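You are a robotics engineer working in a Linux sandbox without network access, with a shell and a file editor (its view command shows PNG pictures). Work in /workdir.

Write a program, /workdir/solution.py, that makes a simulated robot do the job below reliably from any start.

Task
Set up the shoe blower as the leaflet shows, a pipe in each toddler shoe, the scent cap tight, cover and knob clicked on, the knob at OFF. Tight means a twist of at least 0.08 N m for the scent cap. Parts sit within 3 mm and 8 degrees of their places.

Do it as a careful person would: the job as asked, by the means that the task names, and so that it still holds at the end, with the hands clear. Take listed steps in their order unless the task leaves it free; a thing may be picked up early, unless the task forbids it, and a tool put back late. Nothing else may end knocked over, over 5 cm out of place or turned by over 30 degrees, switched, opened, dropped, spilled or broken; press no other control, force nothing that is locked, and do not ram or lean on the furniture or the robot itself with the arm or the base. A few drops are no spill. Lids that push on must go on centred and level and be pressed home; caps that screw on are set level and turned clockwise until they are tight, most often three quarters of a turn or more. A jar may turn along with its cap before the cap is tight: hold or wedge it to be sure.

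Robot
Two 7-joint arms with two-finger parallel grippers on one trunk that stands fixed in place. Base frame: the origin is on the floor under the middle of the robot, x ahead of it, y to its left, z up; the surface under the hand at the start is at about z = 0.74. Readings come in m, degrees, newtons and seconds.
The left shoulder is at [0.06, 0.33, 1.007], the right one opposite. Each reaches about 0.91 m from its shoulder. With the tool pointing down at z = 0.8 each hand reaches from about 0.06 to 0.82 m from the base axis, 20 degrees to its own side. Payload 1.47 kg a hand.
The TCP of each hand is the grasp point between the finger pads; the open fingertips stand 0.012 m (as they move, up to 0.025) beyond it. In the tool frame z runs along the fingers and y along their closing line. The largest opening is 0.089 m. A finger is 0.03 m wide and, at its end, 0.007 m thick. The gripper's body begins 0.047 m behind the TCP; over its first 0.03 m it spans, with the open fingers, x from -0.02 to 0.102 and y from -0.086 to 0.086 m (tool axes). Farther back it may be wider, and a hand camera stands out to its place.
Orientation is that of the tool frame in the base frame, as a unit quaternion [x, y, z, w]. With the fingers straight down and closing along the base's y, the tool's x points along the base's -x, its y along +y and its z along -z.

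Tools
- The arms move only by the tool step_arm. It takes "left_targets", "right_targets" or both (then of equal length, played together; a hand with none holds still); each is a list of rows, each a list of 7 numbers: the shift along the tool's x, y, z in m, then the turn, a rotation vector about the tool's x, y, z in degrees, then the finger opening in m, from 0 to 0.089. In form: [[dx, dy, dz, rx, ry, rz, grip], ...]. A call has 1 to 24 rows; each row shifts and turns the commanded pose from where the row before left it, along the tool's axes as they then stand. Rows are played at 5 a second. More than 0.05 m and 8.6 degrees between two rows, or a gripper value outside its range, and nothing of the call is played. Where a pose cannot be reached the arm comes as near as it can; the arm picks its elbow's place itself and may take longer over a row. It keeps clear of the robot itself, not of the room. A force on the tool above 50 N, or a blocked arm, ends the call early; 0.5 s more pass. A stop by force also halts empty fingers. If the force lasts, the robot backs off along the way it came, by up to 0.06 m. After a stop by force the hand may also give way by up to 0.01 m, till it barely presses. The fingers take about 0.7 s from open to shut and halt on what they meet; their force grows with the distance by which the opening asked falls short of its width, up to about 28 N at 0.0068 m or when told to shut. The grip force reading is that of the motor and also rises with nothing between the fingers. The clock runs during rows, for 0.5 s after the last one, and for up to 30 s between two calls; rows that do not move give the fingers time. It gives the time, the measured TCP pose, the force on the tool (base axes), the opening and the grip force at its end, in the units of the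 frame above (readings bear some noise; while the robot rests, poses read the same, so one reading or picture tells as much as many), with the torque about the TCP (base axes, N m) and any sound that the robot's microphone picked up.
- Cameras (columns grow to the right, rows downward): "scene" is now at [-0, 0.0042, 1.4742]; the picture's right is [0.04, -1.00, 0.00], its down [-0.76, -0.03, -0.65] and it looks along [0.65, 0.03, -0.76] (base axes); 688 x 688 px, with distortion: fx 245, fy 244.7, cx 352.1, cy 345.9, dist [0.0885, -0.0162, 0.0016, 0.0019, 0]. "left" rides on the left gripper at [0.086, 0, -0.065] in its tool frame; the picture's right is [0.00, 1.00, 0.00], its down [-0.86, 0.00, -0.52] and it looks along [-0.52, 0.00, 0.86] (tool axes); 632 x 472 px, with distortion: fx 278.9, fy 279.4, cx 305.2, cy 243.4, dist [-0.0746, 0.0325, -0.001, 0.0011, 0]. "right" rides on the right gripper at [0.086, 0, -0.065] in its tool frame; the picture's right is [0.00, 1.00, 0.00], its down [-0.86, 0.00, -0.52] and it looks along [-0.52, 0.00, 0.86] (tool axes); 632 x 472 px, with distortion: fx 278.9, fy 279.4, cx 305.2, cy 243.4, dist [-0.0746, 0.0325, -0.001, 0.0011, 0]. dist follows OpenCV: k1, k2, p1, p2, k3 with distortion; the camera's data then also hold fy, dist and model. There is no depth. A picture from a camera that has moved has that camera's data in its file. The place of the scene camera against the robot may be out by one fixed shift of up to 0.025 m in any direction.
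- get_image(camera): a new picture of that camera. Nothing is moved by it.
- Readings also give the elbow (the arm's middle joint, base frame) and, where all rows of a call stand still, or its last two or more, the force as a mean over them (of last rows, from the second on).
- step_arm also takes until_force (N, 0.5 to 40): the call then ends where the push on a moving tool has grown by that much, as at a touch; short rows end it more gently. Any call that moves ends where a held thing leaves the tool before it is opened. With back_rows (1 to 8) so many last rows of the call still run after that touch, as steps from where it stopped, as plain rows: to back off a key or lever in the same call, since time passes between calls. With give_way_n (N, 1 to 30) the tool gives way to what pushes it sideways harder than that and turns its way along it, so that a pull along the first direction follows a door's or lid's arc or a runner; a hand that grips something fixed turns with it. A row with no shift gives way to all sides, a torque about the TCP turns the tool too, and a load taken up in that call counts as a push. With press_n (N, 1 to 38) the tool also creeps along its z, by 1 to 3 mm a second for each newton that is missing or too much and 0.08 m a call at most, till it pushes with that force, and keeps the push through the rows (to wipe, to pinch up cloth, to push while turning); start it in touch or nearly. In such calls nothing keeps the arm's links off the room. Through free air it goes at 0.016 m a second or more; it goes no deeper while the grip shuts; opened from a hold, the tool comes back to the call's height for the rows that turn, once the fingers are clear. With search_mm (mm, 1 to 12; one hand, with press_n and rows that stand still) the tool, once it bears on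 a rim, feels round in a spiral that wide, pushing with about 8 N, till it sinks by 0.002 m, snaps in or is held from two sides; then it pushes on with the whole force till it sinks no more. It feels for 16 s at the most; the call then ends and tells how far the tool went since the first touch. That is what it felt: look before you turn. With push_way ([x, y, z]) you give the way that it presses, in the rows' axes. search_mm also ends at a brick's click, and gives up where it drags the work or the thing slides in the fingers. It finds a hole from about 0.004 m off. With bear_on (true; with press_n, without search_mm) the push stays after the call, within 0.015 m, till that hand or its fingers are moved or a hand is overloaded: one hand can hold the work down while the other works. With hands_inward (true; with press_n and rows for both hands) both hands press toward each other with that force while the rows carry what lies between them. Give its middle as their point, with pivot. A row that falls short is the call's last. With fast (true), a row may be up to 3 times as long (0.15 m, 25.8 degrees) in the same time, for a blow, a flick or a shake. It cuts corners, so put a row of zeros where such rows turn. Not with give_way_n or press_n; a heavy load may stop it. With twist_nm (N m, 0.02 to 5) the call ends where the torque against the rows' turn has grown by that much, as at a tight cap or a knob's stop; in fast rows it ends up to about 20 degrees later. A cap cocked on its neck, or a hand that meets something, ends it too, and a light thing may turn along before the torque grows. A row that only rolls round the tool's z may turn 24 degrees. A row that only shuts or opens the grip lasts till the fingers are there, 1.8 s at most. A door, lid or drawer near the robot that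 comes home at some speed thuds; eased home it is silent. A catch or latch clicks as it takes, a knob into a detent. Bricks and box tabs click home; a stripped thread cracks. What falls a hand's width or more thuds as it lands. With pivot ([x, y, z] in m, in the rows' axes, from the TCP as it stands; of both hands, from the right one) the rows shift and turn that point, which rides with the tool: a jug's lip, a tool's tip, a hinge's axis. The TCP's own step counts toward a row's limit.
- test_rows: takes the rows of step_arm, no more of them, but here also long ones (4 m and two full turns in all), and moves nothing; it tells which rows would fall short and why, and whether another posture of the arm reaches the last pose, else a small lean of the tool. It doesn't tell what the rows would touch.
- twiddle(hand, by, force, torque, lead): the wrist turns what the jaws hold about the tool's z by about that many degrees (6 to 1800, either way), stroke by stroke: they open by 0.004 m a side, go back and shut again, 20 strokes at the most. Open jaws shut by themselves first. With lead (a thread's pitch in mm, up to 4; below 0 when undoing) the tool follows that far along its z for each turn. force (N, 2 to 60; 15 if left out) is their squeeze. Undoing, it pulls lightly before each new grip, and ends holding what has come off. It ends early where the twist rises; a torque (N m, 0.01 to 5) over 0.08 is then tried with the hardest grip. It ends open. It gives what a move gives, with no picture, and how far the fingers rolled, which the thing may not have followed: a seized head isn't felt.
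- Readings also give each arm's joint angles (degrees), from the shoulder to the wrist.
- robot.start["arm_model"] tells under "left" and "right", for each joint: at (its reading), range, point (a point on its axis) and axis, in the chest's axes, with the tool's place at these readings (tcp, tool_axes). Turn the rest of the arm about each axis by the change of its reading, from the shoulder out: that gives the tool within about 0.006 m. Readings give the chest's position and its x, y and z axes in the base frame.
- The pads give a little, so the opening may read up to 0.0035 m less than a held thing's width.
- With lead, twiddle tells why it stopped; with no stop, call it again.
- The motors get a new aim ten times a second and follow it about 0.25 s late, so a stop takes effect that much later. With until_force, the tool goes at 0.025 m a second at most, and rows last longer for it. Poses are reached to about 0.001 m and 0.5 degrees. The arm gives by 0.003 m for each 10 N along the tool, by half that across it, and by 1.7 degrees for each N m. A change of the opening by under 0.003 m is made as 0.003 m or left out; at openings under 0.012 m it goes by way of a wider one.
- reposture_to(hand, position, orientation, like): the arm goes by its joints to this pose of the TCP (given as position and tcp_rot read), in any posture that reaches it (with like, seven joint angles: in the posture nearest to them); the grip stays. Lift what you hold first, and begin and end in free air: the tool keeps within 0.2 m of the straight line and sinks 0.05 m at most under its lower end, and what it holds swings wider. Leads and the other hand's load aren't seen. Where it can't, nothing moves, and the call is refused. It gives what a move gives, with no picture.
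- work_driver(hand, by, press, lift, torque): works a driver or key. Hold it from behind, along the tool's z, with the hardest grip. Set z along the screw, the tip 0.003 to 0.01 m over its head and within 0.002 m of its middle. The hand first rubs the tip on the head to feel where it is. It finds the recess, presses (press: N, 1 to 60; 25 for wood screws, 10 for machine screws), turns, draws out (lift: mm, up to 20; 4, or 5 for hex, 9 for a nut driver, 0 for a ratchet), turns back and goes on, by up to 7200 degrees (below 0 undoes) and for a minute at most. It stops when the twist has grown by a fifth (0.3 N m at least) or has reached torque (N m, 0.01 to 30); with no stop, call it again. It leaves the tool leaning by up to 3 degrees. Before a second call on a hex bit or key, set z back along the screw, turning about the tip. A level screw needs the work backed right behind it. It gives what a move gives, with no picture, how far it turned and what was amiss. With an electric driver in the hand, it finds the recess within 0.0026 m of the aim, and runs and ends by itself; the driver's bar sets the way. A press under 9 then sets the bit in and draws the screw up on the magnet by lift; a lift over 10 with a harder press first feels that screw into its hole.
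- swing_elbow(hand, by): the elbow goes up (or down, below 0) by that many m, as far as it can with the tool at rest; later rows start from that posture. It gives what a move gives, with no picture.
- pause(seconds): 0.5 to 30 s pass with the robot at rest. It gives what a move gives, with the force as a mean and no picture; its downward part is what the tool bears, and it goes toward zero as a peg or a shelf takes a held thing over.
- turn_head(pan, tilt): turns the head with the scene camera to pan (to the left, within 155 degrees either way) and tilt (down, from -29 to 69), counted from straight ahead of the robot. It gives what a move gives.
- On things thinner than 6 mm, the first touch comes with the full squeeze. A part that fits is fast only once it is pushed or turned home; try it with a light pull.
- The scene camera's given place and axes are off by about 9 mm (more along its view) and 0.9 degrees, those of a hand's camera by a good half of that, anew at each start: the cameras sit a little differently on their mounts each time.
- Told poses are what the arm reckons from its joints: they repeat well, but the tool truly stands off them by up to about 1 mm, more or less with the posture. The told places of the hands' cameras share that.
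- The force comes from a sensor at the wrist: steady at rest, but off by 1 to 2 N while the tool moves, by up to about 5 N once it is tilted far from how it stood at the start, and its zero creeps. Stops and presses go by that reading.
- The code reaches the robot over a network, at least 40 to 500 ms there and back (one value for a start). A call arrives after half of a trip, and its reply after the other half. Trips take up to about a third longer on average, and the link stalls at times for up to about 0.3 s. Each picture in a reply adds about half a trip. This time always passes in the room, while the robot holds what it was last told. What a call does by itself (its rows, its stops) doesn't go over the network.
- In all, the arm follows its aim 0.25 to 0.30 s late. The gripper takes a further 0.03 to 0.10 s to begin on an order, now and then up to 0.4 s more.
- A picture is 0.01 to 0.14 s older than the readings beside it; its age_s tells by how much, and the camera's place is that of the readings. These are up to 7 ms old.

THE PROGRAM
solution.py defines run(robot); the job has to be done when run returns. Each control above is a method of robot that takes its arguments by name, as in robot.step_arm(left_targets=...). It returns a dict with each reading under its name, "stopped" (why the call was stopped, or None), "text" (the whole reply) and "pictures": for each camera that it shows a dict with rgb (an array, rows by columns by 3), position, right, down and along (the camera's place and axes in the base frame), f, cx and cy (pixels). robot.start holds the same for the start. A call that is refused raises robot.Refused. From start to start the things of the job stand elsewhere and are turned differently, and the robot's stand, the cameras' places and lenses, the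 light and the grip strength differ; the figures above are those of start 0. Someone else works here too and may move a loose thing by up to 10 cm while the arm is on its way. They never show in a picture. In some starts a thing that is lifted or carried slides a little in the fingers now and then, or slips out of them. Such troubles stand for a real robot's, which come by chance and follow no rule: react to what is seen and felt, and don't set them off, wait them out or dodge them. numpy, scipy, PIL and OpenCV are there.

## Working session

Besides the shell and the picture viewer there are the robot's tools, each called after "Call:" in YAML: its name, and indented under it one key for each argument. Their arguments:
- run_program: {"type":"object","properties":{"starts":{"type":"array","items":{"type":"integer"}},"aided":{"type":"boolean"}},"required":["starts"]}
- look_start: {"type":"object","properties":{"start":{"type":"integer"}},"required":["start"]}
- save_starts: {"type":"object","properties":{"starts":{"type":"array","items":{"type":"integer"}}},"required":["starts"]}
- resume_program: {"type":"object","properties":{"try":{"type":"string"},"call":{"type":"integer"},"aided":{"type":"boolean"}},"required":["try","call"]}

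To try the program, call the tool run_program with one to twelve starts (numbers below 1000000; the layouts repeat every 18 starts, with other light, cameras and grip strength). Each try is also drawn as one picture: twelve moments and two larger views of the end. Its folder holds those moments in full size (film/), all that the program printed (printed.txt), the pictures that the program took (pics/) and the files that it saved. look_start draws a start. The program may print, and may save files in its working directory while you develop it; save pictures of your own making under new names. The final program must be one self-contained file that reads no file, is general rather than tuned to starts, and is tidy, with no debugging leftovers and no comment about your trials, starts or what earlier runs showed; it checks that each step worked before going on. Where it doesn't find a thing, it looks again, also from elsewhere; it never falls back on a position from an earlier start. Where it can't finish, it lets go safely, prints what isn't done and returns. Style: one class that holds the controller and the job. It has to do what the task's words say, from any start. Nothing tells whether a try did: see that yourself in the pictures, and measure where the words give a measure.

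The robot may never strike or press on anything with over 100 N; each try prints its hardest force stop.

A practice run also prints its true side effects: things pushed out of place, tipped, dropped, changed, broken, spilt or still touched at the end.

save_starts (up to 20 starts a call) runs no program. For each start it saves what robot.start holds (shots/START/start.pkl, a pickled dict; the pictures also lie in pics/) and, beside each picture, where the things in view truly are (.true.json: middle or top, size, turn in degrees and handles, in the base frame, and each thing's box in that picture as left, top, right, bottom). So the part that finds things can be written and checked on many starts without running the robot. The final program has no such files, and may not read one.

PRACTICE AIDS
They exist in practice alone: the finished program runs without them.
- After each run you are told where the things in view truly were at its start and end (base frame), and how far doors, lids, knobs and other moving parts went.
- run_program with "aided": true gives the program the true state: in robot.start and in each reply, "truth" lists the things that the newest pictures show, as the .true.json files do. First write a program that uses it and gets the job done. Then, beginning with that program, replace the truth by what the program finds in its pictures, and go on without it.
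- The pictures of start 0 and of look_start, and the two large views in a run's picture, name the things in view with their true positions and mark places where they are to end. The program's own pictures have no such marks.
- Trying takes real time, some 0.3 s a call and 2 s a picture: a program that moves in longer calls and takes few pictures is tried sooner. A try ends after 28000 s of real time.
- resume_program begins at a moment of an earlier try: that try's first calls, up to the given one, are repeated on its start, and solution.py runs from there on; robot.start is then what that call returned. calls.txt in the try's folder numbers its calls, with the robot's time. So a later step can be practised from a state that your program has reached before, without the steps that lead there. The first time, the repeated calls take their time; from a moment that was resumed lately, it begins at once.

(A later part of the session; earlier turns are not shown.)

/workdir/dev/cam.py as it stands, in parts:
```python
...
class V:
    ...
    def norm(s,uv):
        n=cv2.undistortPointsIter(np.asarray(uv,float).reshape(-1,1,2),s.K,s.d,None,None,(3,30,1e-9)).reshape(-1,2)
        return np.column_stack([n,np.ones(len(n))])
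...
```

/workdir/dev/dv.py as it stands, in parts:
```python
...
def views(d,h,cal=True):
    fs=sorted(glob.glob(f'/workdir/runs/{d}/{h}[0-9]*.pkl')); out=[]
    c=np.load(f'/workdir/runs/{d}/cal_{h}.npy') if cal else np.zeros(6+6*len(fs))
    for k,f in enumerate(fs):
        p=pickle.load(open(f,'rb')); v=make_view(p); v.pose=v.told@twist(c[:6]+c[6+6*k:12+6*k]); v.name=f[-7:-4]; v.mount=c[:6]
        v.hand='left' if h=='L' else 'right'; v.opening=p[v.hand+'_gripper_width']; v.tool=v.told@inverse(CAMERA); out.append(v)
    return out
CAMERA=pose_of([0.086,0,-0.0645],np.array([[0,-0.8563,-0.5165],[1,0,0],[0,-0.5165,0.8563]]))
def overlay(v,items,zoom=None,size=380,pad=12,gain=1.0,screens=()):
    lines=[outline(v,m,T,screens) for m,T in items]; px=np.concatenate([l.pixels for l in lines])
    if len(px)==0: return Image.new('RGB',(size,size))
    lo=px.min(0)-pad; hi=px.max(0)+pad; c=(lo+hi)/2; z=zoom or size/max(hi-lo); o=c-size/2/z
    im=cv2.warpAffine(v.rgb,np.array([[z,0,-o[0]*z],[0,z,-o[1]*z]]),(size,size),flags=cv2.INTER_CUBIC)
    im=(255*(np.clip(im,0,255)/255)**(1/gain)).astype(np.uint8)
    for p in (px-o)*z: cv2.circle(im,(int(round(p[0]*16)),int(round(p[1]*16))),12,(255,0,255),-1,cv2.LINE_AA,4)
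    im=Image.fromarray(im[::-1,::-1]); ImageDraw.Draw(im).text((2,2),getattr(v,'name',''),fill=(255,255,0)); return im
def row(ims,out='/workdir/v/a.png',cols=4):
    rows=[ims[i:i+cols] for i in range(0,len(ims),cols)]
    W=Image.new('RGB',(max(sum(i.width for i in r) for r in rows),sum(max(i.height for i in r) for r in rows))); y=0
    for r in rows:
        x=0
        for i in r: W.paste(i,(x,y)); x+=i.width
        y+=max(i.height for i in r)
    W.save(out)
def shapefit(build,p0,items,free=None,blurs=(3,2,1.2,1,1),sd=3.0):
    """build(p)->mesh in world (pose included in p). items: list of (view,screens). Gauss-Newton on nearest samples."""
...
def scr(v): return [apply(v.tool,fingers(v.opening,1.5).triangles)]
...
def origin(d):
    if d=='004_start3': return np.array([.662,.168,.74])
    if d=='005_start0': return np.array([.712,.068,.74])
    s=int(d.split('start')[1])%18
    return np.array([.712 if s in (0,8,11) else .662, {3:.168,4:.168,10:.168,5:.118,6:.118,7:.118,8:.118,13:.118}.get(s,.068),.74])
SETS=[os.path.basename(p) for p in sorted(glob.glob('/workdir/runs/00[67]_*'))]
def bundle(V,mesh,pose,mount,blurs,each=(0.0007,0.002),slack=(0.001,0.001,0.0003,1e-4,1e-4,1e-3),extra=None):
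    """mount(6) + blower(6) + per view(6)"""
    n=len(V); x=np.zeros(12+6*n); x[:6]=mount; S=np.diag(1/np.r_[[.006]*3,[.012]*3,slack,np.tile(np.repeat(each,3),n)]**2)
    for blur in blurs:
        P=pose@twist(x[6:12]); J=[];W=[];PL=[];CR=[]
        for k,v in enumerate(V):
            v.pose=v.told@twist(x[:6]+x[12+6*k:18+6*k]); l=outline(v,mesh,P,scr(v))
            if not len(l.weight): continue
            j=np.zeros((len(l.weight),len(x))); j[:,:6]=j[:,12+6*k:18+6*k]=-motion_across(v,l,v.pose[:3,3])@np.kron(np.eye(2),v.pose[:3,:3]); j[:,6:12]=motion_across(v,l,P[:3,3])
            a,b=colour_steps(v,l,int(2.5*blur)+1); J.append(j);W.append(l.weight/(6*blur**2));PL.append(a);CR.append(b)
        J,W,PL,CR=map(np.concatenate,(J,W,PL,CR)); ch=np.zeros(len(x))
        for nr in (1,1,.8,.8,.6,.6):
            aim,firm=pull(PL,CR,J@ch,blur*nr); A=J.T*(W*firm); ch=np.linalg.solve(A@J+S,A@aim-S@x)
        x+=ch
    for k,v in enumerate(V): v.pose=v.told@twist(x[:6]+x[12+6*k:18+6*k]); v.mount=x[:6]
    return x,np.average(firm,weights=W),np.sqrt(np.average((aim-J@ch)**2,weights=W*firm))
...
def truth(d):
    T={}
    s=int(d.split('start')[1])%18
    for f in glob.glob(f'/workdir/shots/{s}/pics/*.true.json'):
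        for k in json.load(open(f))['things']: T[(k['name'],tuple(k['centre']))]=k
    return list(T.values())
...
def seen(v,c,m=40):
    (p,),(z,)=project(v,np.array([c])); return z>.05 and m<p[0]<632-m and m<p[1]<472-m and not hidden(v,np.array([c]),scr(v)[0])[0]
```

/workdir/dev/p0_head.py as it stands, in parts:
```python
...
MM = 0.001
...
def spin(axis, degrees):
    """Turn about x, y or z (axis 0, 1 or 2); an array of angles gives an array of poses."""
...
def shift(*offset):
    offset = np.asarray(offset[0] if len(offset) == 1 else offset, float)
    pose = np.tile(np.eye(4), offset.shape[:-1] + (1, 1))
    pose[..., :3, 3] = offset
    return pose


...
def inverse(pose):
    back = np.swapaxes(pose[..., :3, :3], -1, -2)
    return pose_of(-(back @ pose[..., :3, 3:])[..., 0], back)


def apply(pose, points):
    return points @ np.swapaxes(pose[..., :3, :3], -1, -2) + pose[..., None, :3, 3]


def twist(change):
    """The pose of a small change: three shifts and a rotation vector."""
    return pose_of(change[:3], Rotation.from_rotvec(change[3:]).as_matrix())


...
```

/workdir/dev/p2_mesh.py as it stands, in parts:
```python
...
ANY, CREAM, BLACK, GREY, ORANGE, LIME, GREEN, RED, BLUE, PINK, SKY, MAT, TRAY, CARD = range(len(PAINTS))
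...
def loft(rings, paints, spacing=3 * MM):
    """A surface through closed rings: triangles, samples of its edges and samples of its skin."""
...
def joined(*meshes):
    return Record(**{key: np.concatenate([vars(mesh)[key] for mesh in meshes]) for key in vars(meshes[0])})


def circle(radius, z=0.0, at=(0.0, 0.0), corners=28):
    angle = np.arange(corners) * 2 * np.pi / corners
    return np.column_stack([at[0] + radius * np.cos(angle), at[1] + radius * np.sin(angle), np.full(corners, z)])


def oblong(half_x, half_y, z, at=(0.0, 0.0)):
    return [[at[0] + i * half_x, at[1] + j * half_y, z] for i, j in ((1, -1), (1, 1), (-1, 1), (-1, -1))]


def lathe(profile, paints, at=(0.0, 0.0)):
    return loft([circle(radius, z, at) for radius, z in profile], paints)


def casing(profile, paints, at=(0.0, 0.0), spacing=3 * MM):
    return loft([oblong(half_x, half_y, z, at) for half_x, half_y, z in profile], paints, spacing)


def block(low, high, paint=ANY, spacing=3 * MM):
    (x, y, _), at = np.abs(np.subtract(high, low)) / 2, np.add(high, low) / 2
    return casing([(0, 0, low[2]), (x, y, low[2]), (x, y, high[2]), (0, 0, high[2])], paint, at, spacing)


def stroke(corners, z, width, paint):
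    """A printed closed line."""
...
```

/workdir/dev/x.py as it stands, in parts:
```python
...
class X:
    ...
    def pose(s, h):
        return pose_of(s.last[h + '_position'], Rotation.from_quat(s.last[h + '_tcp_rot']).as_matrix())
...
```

View /workdir/v/a.png

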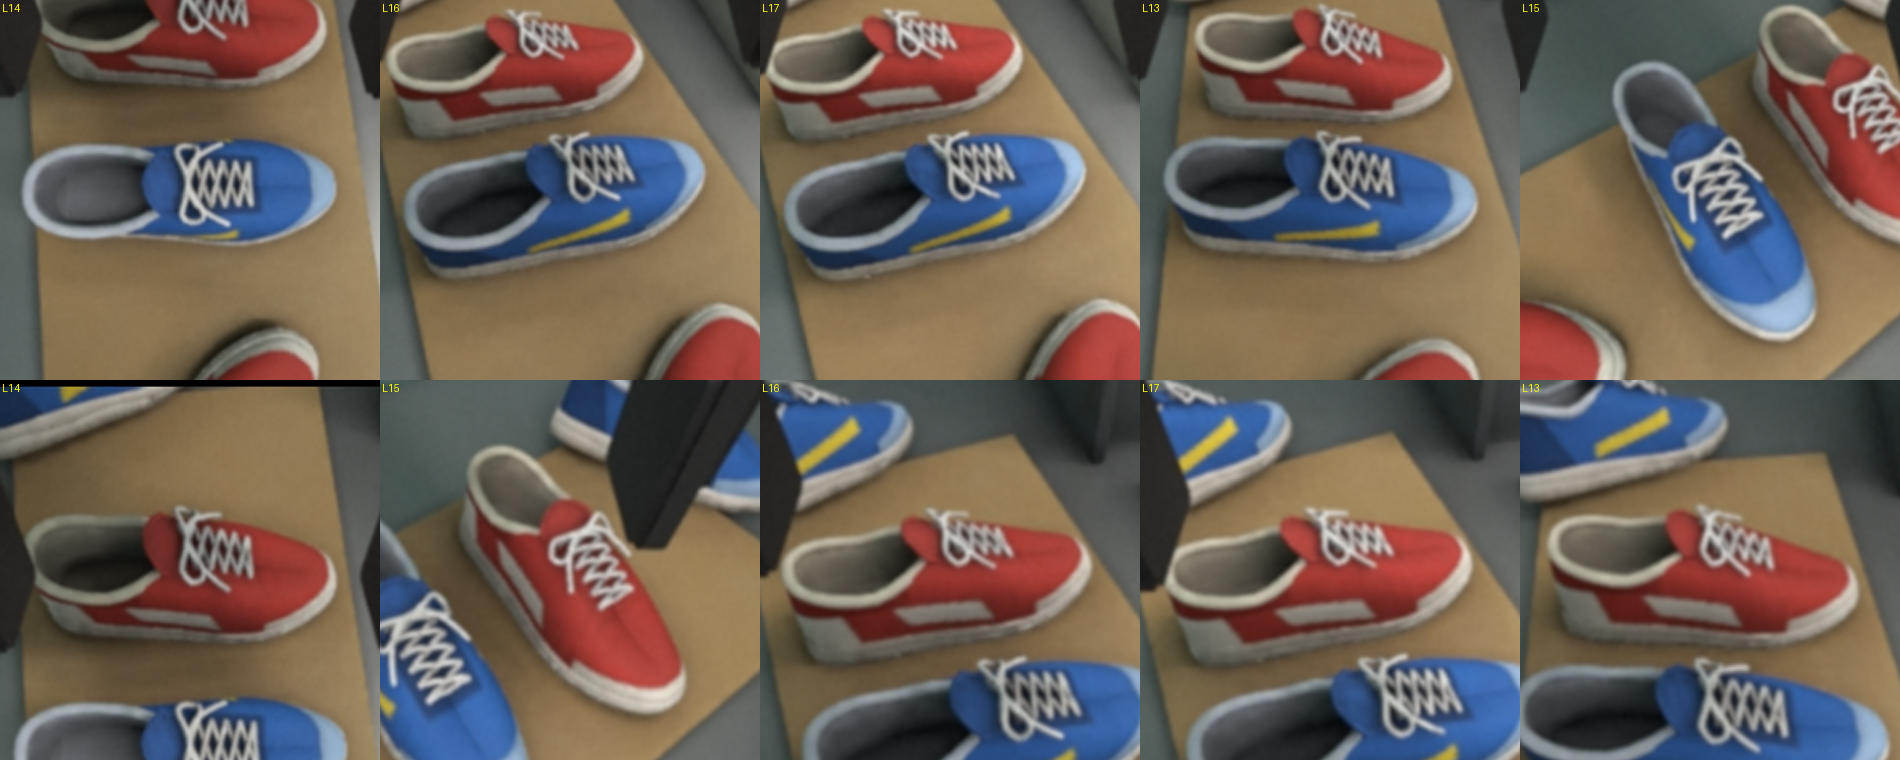

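```bash
cd /workdir/dev; cat > p4_things.py <<'E'

# ---------------------------------------------------------------- the blower and its parts

SPIGOTS = (150, 55, -55, -150)
NECK, SHAFT, SLOT = (62, -20), (62, -140), (62, 125)
DECK = 45


def blower_mesh():
    rounding = [(55.2 + 4.7 * np.cos(a), 205.1 + 4.7 * np.cos(a), 40.3 + 4.7 * np.sin(a)) for a in np.radians([0, 30, 60, 90])]
    body = casing([(59.9, 209.8, 6), *rounding, (0, 0, DECK)], CREAM, (31.4, 0), 6 * MM)
    spigots = [lathe([(10.85, DECK), (10.85, 62.4), (9.5, 64.7), (0, 64.7)], BLACK, (0, y)) for y in SPIGOTS]
    neck = lathe([(16.45, DECK), (16.45, 70.7), (12.45, 70.7), (12.45, DECK)], BLACK, NECK)
    slot = casing([(10.8, 43.7, DECK), (10.8, 43.7, 72), (7.6, 40.5, 72), (7.6, 40.5, DECK)], BLACK, SLOT)
    side = [(-41.4, 0), (-45.1, 16.8), (-65.3, 26), (-105.9, 26), (-154, 33.6), (-190.9, 27.3), (-204.8, 0)]
    sole = np.array(side + [(x, -y) for x, y in side[-2:0:-1]])
    outlines = [stroke(sole + (0, y), 6.4, 4.1, PINK if y > 0 else SKY) for y in SPIGOTS]
    return joined(body, neck, slot, *spigots, *outlines)


def reach_of(opening):
    """How far the finger tips stand beyond the tool's centre."""
    return np.sqrt(0.055 ** 2 - (opening / 2 - 0.0085) ** 2) - 0.0297


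def tips_mesh(opening,p=(15.2,-.15,6.5,-1.7,15.2,-.15,7.3)):
    """The finger tips as the hand's camera sees them against the room."""
    half, end = opening / 2 / MM, reach_of(opening) / MM
    mesh = joined(*[loft([oblong(p[4], (p[6]-p[5])/2, end - 36, (0, side * (half + (p[6]+p[5])/2))), oblong(p[0], (p[2]-p[1])/2, end +p[3], (0, side * (half + (p[2]+p[1])/2))),
                          oblong(0, 0, end +p[3], (0, side * (half + 3.2)))], BLACK) for side in (1, -1)])
    mesh.sharp[:] = False
    return mesh
E
cat > f4.py <<'E'
exec(open('/workdir/dev/dv.py').read())
items=[]
for d in ('004_start3','005_start0'):
  for h in 'LR':
    for v in views(d,h):
        if abs(v.opening-.0889)>.0003: continue
        w=Record(**vars(v)); w.pose=CAMERA@twist(v.mount); w.set=d+h; items.append((w,[]))
p=shapefit(lambda p:(tips_mesh(.0889,p),np.eye(4)),np.array((15.2,-.15,6.5,-1.7,15.2,-.15,7.3)),items,blurs=(3,2,1.2,1,1))
for s in sorted({w.set for w,_ in items}):
    I=[i for i in items if i[0].set==s]; q=shapefit(lambda q:(tips_mesh(.0889,p),shift(q*MM)),np.zeros(3),I,blurs=(3,2,1.2,1))
M=blower_mesh()
for d in SETS:
  for h in 'LR':
    V=views(d,h,False); x,f,r=bundle(V,M,shift(origin(d)),np.zeros(6),(9,6,4,2.5,1.5,1),each=(.0003,.001))
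    np.save(f'/workdir/runs/{d}/cal_{h}.npy',np.r_[x[:6],x[12:]]); I=[]
    for v in V: w=Record(**vars(v)); w.pose=CAMERA@twist(v.mount); I.append((w,[]))
    print(d,h,x[:9]*1000,'%.2f %.2f'%(f,r),end=''); q=shapefit(lambda q:(tips_mesh(V[0].opening,p),shift(q*MM)),np.zeros(3),I,blurs=(3,2,1.2,1))
E
time python3 f4.py
```

```text
  firm 0.65 rms 0.48 [14.55 -0.15  7.54 -1.57 10.39 -2.1  11.86]
  firm 0.66 rms 0.40 [0.14 0.14 0.05]
  firm 0.71 rms 0.37 [ 0.12 -0.07  0.  ]
  firm 0.68 rms 0.38 [-0.17 -0.03  0.03]
  firm 0.72 rms 0.36 [-0.34  0.01 -0.19]
006_start1 L [-0.85  1.28 -1.97  1.53  3.55 -2.29  0.68  0.07 -0.01] 0.72 0.35  firm 0.68 rms 0.41 [-0.62  0.61  0.33]
006_start1 R [  3.62  -2.52 -10.99   5.58   7.12   5.97   1.86   0.13   0.04] 0.73 0.31  firm 0.66 rms 0.41 [ 0.04 -0.37  0.47]
006_start11 L [ 1.78  1.52 10.09  6.9   3.42  0.73  0.25  0.42  0.02] 0.74 0.28  firm 0.71 rms 0.38 [-0.21  0.6  -0.12]
006_start11 R [-4.    8.31 -3.57 -4.38  3.2  -1.54 -0.9  -0.93 -0.03] 0.72 0.34  firm 0.71 rms 0.39 [-0.83 -0.18 -1.63]
006_start2 L [ 3.08  4.11 -3.32 -5.46  7.3   0.86 -0.02 -0.14  0.  ] 0.74 0.27  firm 0.69 rms 0.37 [-0.1   0.14 -0.33]
006_start2 R [-1.7  -2.81 -4.32  6.44 10.68  6.42  0.71  0.42  0.04] 0.72 0.31  firm 0.65 rms 0.45 [ 0.11 -0.23  0.06]
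006_start7 L [ 0.18 -2.52 -0.29  3.56  2.42  5.22  0.1   0.19 -0.  ] 0.74 0.29  firm 0.66 rms 0.40 [-0.16  0.34 -0.28]
006_start7 R [  4.16   2.11 -14.47   4.11   2.98  -0.75   0.1   -0.83  -0.02] 0.70 0.35  firm 0.67 rms 0.41 [ 1.56 -0.02 -1.69]
007_start18 L [-0.47 -0.43 -0.63 -2.44 -2.31  3.68 -0.01  0.35  0.01] 0.74 0.30  firm 0.68 rms 0.39 [-0.09  0.2  -0.33]
007_start18 R [ 1.23  0.6  -7.25  0.97 -5.    7.48 -0.24 -0.56 -0.04] 0.70 0.39  firm 0.66 rms 0.45 [-0.1  -0.01 -0.51]
007_start21 L [ 4.78 -2.27  7.48  8.99 -2.48  7.62  0.29  0.28  0.04] 0.71 0.36  firm 0.62 rms 0.45 [-0.33  0.28 -0.23]
007_start21 R [  4.3    5.94 -18.05  -0.17   3.55  15.53  -0.49   0.57  -0.04] 0.69 0.28  firm 0.71 rms 0.37 [ 2.84  0.   -4.84]
007_start23 L [ 1.96  1.74  2.8   0.42  7.36  1.79 -0.22  0.09  0.  ] 0.74 0.27  firm 0.70 rms 0.37 [ 0.14  0.59 -0.09]
007_start23 R [-2.97  2.3  -8.03 -4.19  2.61 -0.11  0.01 -0.01  0.  ] 0.70 0.35  firm 0.66 rms 0.42 [ 0.07 -0.15 -0.68]
007_start26 L [  1.91  -0.29 -16.6    0.95  -4.33  -0.67  -0.06   0.05  -0.04] 0.74 0.27  firm 0.65 rms 0.42 [ 2.02  0.6  -3.73]
007_start26 R [ 2.01  1.98  1.55  4.83 -2.03 -3.28  0.91 -0.01  0.03] 0.71 0.34  firm 0.70 rms 0.40 [-0.54  0.17  0.02]
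007_start27 L [ 2.63 -0.73 -0.51  3.34 -7.55  4.27  0.38  0.08  0.04] 0.74 0.28  firm 0.66 rms 0.41 [0.02 0.26 0.07]
007_start27 R [-6.6   1.29  2.77  1.81  7.54 -2.42  0.54 -0.72  0.03] 0.72 0.33  firm 0.64 rms 0.49 [-0.22 -0.43 -0.42]
007_start30 L [ 5.85  3.22  7.15  1.28  0.77 -2.28 -0.16  0.98  0.01] 0.74 0.28  firm 0.66 rms 0.51 [ 0.01  0.76 -0.69]
007_start30 R [ -2.02   1.03   1.06 -10.04   4.08   1.25   1.09   1.59   0.01] 0.70 0.41  firm 0.70 rms 0.42 [-0.09  0.05  0.21]
007_start31 L [  0.17  -1.14 -10.04   1.35  -5.65   1.89   0.06   0.37  -0.01] 0.74 0.30  firm 0.63 rms 0.43 [ 0.1   0.44 -0.5 ]
007_start31 R [ 4.31  3.85 -9.95 -5.72  0.35 10.5  -0.58 -0.41 -0.01] 0.71 0.32  firm 0.71 rms 0.38 [ 0.02  0.06 -0.35]
007_start32 L [ 4.5   4.22 -0.42 11.34 -9.27  7.24  1.27 -0.11 -0.01] 0.73 0.31  firm 0.70 rms 0.40 [-0.79  0.63  0.51]
007_start32 R [ 2.54  5.11 -1.82  6.77  1.04  9.28 -0.55 -0.75  0.  ] 0.73 0.31  firm 0.73 rms 0.36 [-0.38 -0.14 -0.58]
007_start33 L [  3.09  -6.55  -8.25 -11.11  -5.28   4.97   0.09   1.02   0.01] 0.71 0.38  firm 0.58 rms 0.45 [ 0.43  0.74 -0.51]
007_start33 R [-6.57  1.72 -4.68 -3.9  -1.19 -1.63 -0.26  0.7  -0.02] 0.70 0.38  firm 0.64 rms 0.42 [-0.52  0.   -0.53]
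007_start35 L [ 2.95  6.27  2.97  4.47  6.14 -7.37  0.03  0.74  0.01] 0.73 0.29  firm 0.69 rms 0.40 [-0.16  0.34 -0.38]
007_start35 R [ 1.58  8.1   3.31 -1.24  2.5  -7.05  0.09 -0.79  0.04] 0.69 0.35  firm 0.73 rms 0.34 [-1.33  0.1   0.04]
real	0m9.688s
user	0m18.104s
sys	0m0.324s
```

```bash
cd /workdir/dev; python3 - <<'E'
s=open('p4_things.py').read()
s=s[:s.index('def tips_mesh')]+'''def tips_mesh(opening):
    """The finger tips as the hand's camera sees them against the room."""
    half, end = opening / 2 / MM, reach_of(opening) / MM
    mesh = joined(*[loft([oblong(x, y, end - back, (0, side * (half + out)))
                          for x, y, out, back in ((10.4, 7, 4.9, 36), (14.55, 3.85, 3.7, 1.6), (0, 0, 3.7, 1.6))], BLACK)
                    for side in (1, -1)])
    mesh.sharp[:] = False
    return mesh


def pipe_mesh(p=(10,20,86,-42,10.8,-25,-21,14,-40,10,-71.5,5.5)):
    """A U of tube: the plug stands below the origin, the nozzle toward -x."""
    r,R,L,z0,r0,z1,z2,rf,z3,r3,z4,r4=p
    bend = np.arange(0, 91, 15)
    plug = [(np.eye(4), radius, z) for radius, z in ((0, z0), (r0, z0), (r0, z1), (rf, z1), (rf, z2), (r, z2))]
    arcs = [(shift(x, 0, -R) @ spin(1, -angle - first) @ shift(R, 0, 0), r, 0) for x, first in ((-R, 0), (R-L, 90)) for angle in bend]
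    nozzle = [(shift(-L, 0, 0) @ spin(1, 180), radius, -z) for radius, z in ((r, z3), (r3, z3-.5), (r4, z4), (0, z4))]
    rings = [apply(frame, circle(radius, z, corners=20)) for frame, radius, z in plug + arcs + nozzle]
    return loft(rings, [GREY] * (len(rings) - 4) + [ORANGE] * 3)


def shoe_mesh(paint, p):
    p=np.reshape(p,(-1,9,3))
    return loft([np.r_[side, side[-2:0:-1] * (1, -1, 1)] for side in p], [ANY,CREAM,paint,paint,ANY,ANY,ANY][:len(p)-1])
'''
open('p4_things.py','w').write(s)
s=open('dv.py').read()
s=s.replace("[[.006]*3,[.012]*3","[[.012]*3,[.012]*3")
s+='''
def allviews():
    return [(d,[v for h in 'LR' for v in views(d,h) if not (d=='004_start3' and (v.name=='L19' or v.name[0]=='R' and int(v.name[1:])>9))]) for d in ['004_start3','005_start0']+SETS]
def rel(v,T):
    w=Record(**vars(v)); w.pose=inverse(T)@v.pose; w.tool=inverse(T)@v.tool; return w
def sights(A,name,T0,far=.36,ok=lambda k:k['tilt']==0):
    out=[]
    for d,V in A:
        for k in truth(d):
            if name in k['name'] and ok(k):
                T=shift(k['centre'])@spin(2,k['yaw'])@T0
                for v in V:
                    if seen(v,k['centre']) and np.linalg.norm(v.pose[:3,3]-k['centre'])<far: w=rel(v,T); w.d=d; w.k=k; out.append((w,scr(w)))
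    out.sort(key=lambda a:np.linalg.norm(a[0].pose[:3,3])); return out
'''
open('dv.py','w').write(s)
E
cat > f6.py <<'E'
exec(open('/workdir/dev/dv.py').read())
M=blower_mesh()
for d in SETS:
  for h in 'LR':
    V=views(d,h,False); x,f,r=bundle(V,M,shift(origin(d)),np.zeros(6),(9,6,4,2.5,1.5,1,1),each=(.0003,.001))
    np.save(f'/workdir/runs/{d}/cal_{h}.npy',np.r_[x[:6],x[12:]])
A=allviews(); I4=np.eye(4); ims=[]
def go(name,build,p0,T0=I4,n=60,show=(0,3),**kw):
    S=sights(A,name,T0,**kw)[:n]; print(name,len(S),end=''); p=shapefit(lambda p:(build(p),I4),p0,S,blurs=(2.5,1.5,1,1))
    for i in show: ims.append(overlay(S[i][0],[(build(p),I4)],screens=S[i][1],gain=1.5,size=310))
go('air pipe',pipe_mesh,(10,20,86,-42,10.8,-25,-21,14,-40,10,-71.5,5.5),spin(2,90)@shift(.041,0,.031),ok=lambda k:k['tilt']==0 and k['yaw']==-90,show=(0,5,11,17,23,30))
go('riser',lambda p:lathe([(0,p[2]),(p[0],p[2]),(p[0],p[3]),(p[1],p[3]),(p[1],p[2])],CREAM),(15,11.3,-25,25))
go('cartridge',lambda p:lathe([(0,p[2]),(p[0],p[2]),(p[0],p[3]-p[1]),(p[0]-p[1],p[3]),(0,p[3])],LIME),(12,.5,-21,21))
go('scent cap',lambda p:lathe([(0,p[2]),(p[0],p[2]),(p[0],p[3]-p[1]),(p[0]-p[1],p[3]),(0,p[3])],GREEN),(20,1,-15,15))
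go('air filter',lambda p:block((-p[0],-p[1],-22.5),(p[0],p[1],p[2]),BLUE),(40,7,22.5))
go('cover',lambda p:block((-p[0],-p[1],p[3]),(p[0],p[1],p[2]),BLACK),(47,14,14.5,-14.5))
row(ims,cols=6)
E
time python3 f6.py
```

```text
air pipe 60  firm 0.45 rms 0.66 [ 10.38  13.82  84.93 -36.38  11.33 -25.58 -20.5   13.73 -37.06  10.7  -73.35   5.15]
riser 60  firm 0.50 rms 0.66 [ 14.88  11.07 -24.53  25.6 ]
cartridge 19  firm 0.57 rms 0.61 [ 11.13   0.22 -21.1   20.84]
scent cap 12  firm 0.58 rms 0.64 [ 19.86   0.14 -15.61  14.5 ]
air filter 39  firm 0.50 rms 0.64 [39.85  7.02 22.96]
cover 19  firm 0.51 rms 0.66 [ 47.21  13.84  14.95 -13.99]
real	0m14.598s
user	0m23.352s
sys	0m0.579s
```

View /workdir/v/a.png

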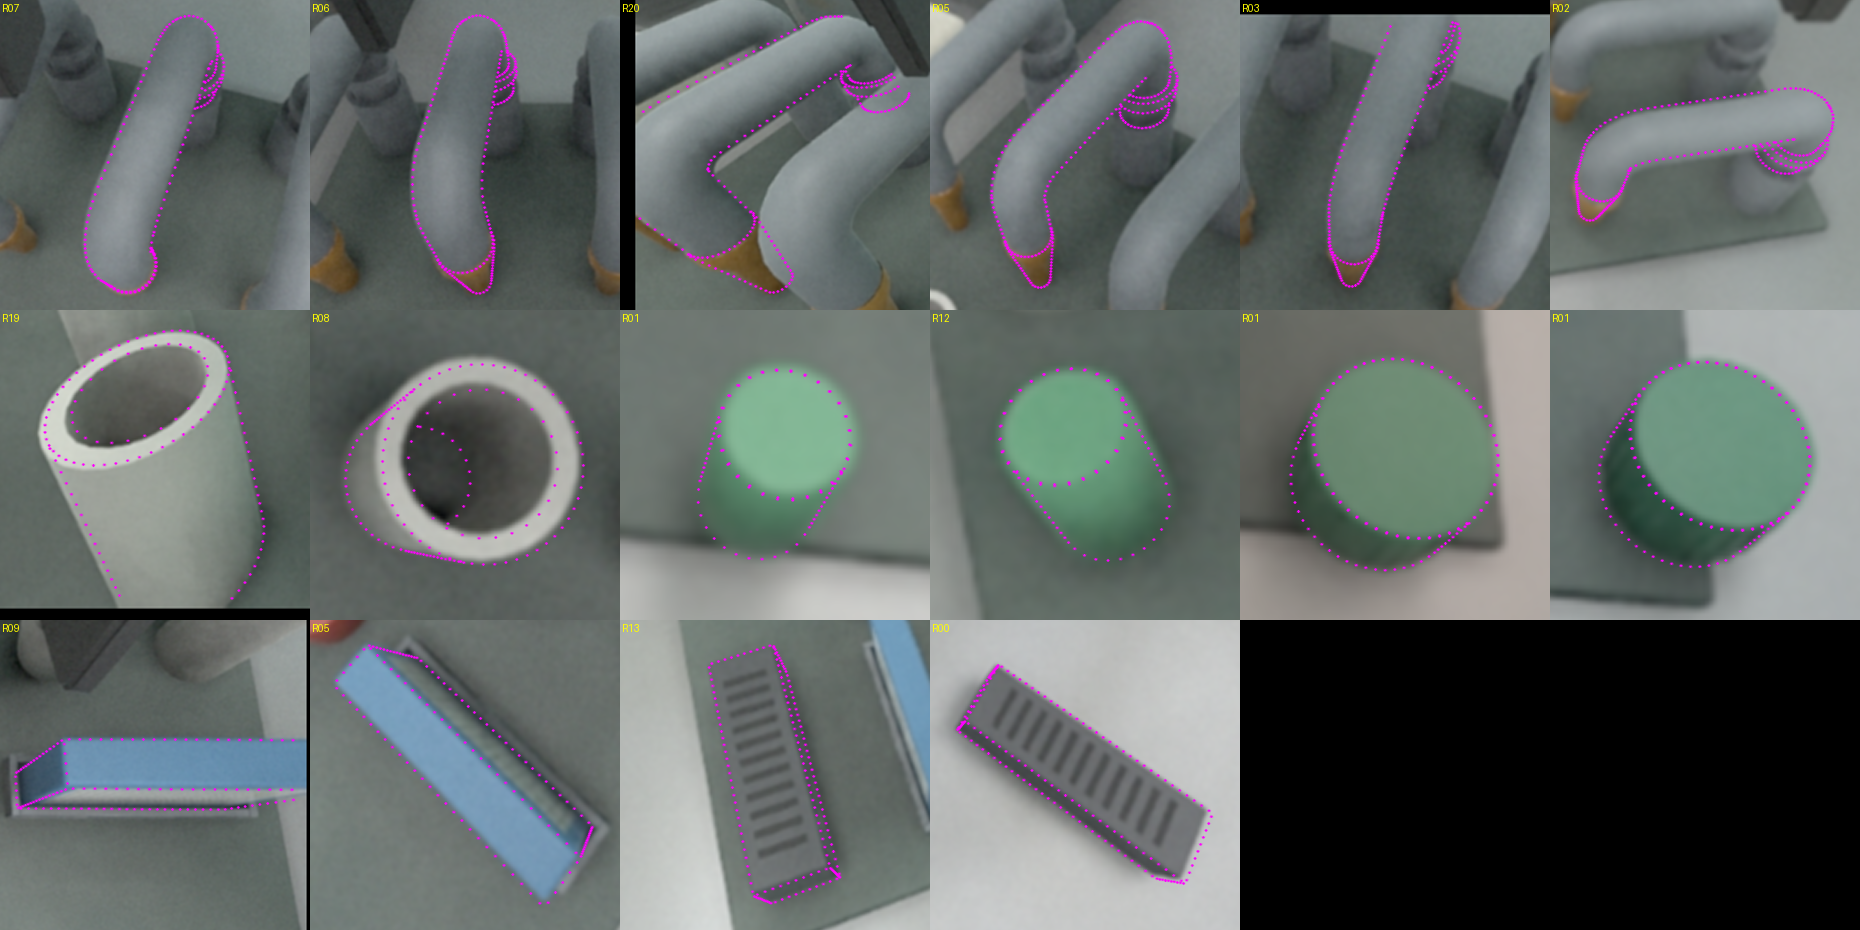

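```bash
cd /workdir; ls dev; cat dev/p0_head.py dev/p1_kin.py
```

```text
base.py
cam.py
dv.py
e1.py
e2.py
e3.py
e4.py
e5.py
e6.py
e7.py
e8.py
f1.py
f2.py
f3.py
f4.py
f5.py
f6.py
k1.py
k2.py
k3.py
k4.py
k5.py
lay.py
lg.sh
m1.py
m2.py
m3.py
mont.py
p0_head.py
p1_kin.py
p2_mesh.py
p3_vision.py
p4_things.py
x.py
"""Sets up the shoe blower from its leaflet with two arms and their hand cameras."""
from itertools import product
from types import SimpleNamespace as Record

import cv2
import numpy as np
from scipy.optimize import linear_sum_assignment
from scipy.spatial import cKDTree
from scipy.spatial.transform import Rotation

MM = 0.001
HANDS = ("left", "right")
UP = np.array([0.0, 0.0, 1.0])
OPEN = 0.089


# ---------------------------------------------------------------- poses (4 x 4 matrices)

def spin(axis, degrees):
    """Turn about x, y or z (axis 0, 1 or 2); an array of angles gives an array of poses."""
    angle = np.radians(degrees)
    i, j = (axis + 1) % 3, (axis + 2) % 3
    pose = np.tile(np.eye(4), np.shape(angle) + (1, 1))
    pose[..., i, i] = pose[..., j, j] = np.cos(angle)
    pose[..., j, i] = np.sin(angle)
    pose[..., i, j] = -np.sin(angle)
    return pose


def shift(*offset):
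    offset = np.asarray(offset[0] if len(offset) == 1 else offset, float)
    pose = np.tile(np.eye(4), offset.shape[:-1] + (1, 1))
    pose[..., :3, 3] = offset
    return pose


def pose_of(position, rotation):
    pose = shift(position)
    pose[..., :3, :3] = rotation
    return pose


def inverse(pose):
    back = np.swapaxes(pose[..., :3, :3], -1, -2)
    return pose_of(-(back @ pose[..., :3, 3:])[..., 0], back)


def apply(pose, points):
    return points @ np.swapaxes(pose[..., :3, :3], -1, -2) + pose[..., None, :3, 3]


def twist(change):
    """The pose of a small change: three shifts and a rotation vector."""
    return pose_of(change[:3], Rotation.from_rotvec(change[3:]).as_matrix())


def unit(vectors):
    return vectors / np.maximum(np.linalg.norm(vectors, axis=-1, keepdims=True), 1e-12)


def wrap(degrees):
    return (degrees + 180.0) % 360.0 - 180.0


def gap(a, b):
    """Distance and angle in degrees between two poses."""
    cosine = (np.sum(a[..., :3, :3] * b[..., :3, :3], axis=(-1, -2)) - 1) / 2
    return np.linalg.norm(a[..., :3, 3] - b[..., :3, 3], axis=-1), np.degrees(np.arccos(np.clip(cosine, -1, 1)))


def blend(a, b, share):
    turn = Rotation.from_matrix(a[:3, :3].T @ b[:3, :3]).as_rotvec()
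    return pose_of(a[:3, 3] + share * (b[:3, 3] - a[:3, 3]), a[:3, :3] @ Rotation.from_rotvec(share * turn).as_matrix())


def tilt_of(pose):
    return np.degrees(np.arccos(np.clip(pose[..., 2, 2], -1, 1)))


def yaw_of(pose):
    return np.degrees(np.arctan2(pose[..., 1, 0], pose[..., 0, 0]))


def hand_at(position, heading=0.0, pitch=0.0):
    """Tool pose with the fingers down, leaning by pitch toward heading, the camera behind them."""
    return shift(position) @ spin(2, heading) @ spin(1, 180.0 - np.asarray(pitch))


# ---------------------------------------------------------------- the arms

SHOULDER = {"left": np.array([0.06, 0.33, 1.007]), "right": np.array([0.06, -0.33, 1.007])}
SIDE = {"left": 1.0, "right": -1.0}
UPPER_ARM = np.array([0.0525, 0.0, 0.293])
FOREARM = np.array([-0.0775, 0.0, 0.3425])
WRIST = np.array([-0.076, 0.0, 0.2468])
LOWEST = np.array([-175.0, -116.0, -175.0, -3.0, -175.0, -95.0, -175.0])
HIGHEST = np.array([175.0, 118.0, 175.0, 181.0, 175.0, 178.0, 175.0])


def forward(hand, joints):
    """Tool pose and the chain of link ends (shoulder, elbow, wrist, flange) at these joint angles."""
    q = np.moveaxis(np.asarray(joints, float), -1, 0)
    roll = -SIDE[hand] * q
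    elbow = shift(SHOULDER[hand]) @ spin(2, roll[0]) @ spin(1, q[1]) @ spin(2, roll[2]) @ shift(UPPER_ARM) @ spin(1, q[3])
    wrist = elbow @ shift(FOREARM) @ spin(2, roll[4]) @ spin(1, q[5])
    tool = wrist @ shift(WRIST) @ spin(2, roll[6] + 180.0)
    chain = [np.broadcast_to(shift(SHOULDER[hand]), tool.shape), elbow, elbow @ shift(FOREARM[0], 0, 0.06), wrist,
             tool @ shift(0, 0, -WRIST[2]), tool @ shift(0, 0, -0.13)]
    return tool, np.stack([link[..., :3, 3] for link in chain], -2)


def postures(hand, tools, step=4.0):
    """All postures that reach the tool poses, sampled along the last joint, each with its strain."""
    last = np.arange(-172.0, 172.1, step)
    frame = np.asarray(tools)[..., None, None, :, :] @ spin(2, -180.0 - last)[:, None]
    axes = frame[..., :3, :3]
    wrist = frame[..., :3, 3] - axes @ WRIST - SHOULDER[hand]
    upper, fore = np.linalg.norm(UPPER_ARM), np.linalg.norm(FOREARM)
    straight = np.arctan2(UPPER_ARM[0], UPPER_ARM[2]) - np.arctan2(FOREARM[0], FOREARM[2])
    with np.errstate(invalid="ignore"):
        q4 = straight + np.arccos((np.sum(wrist ** 2, -1) - upper ** 2 - fore ** 2) / (2 * upper * fore))
        across = UPPER_ARM[0] * np.cos(q4) - UPPER_ARM[2] * np.sin(q4) + FOREARM[0]
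        along = UPPER_ARM[0] * np.sin(q4) + UPPER_ARM[2] * np.cos(q4) + FOREARM[2]
        a, b, c = np.moveaxis((wrist[..., None, :] @ axes)[..., 0, :], -1, 0)
        q6 = np.array([1.0, -1.0]) * np.arccos(along / np.hypot(a, c)) - np.arctan2(a, c)
        q5 = np.arctan2(0.0, across) - np.arctan2(b, a * np.cos(q6) + c * np.sin(q6))
        q4, q5, q6 = np.degrees(np.broadcast_arrays(q4, q5, q6))
        arm = frame @ spin(1, -q6) @ spin(2, -q5) @ spin(1, -q4)
        q1 = np.degrees(np.arctan2(arm[..., 1, 2], arm[..., 0, 2]))
        q3 = np.degrees(np.arctan2(arm[..., 2, 1], -arm[..., 2, 0]))
        q = np.stack(np.broadcast_arrays(q1, tilt_of(arm), q3, q4, wrap(q5), wrap(q6), last[:, None]), -1)
        q[..., ::2] *= -SIDE[hand]
        elbow = arm[..., :3, :3] @ UPPER_ARM
        outward = SIDE[hand] * np.sum(unit(np.cross(UP, wrist)) * arm[..., :3, 2], -1)
        margin = np.minimum(q - LOWEST, HIGHEST - q).min(-1)
        strain = (4 * (outward - 0.2) ** 2 + (q[..., 4] / 90) ** 2 + np.maximum(0, 1 - margin / 25) ** 2 * 2
                  + np.maximum(0, (60 - q4) / 20) ** 2 + np.maximum(0, (25 - q[..., 5]) / 30) ** 2
                  + np.maximum(0, 1 - q[..., 1] / 12) ** 2)
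        usable = (margin > 4) & (q4 > 36) & (elbow[..., 2] > 0.02) & (outward > -0.45) & (np.abs(q[..., 4]) < 110)
    shape = q.shape[:-3] + (-1,)
    return q.reshape(shape + (7,)), np.where(usable, strain, np.inf).reshape(shape)
```

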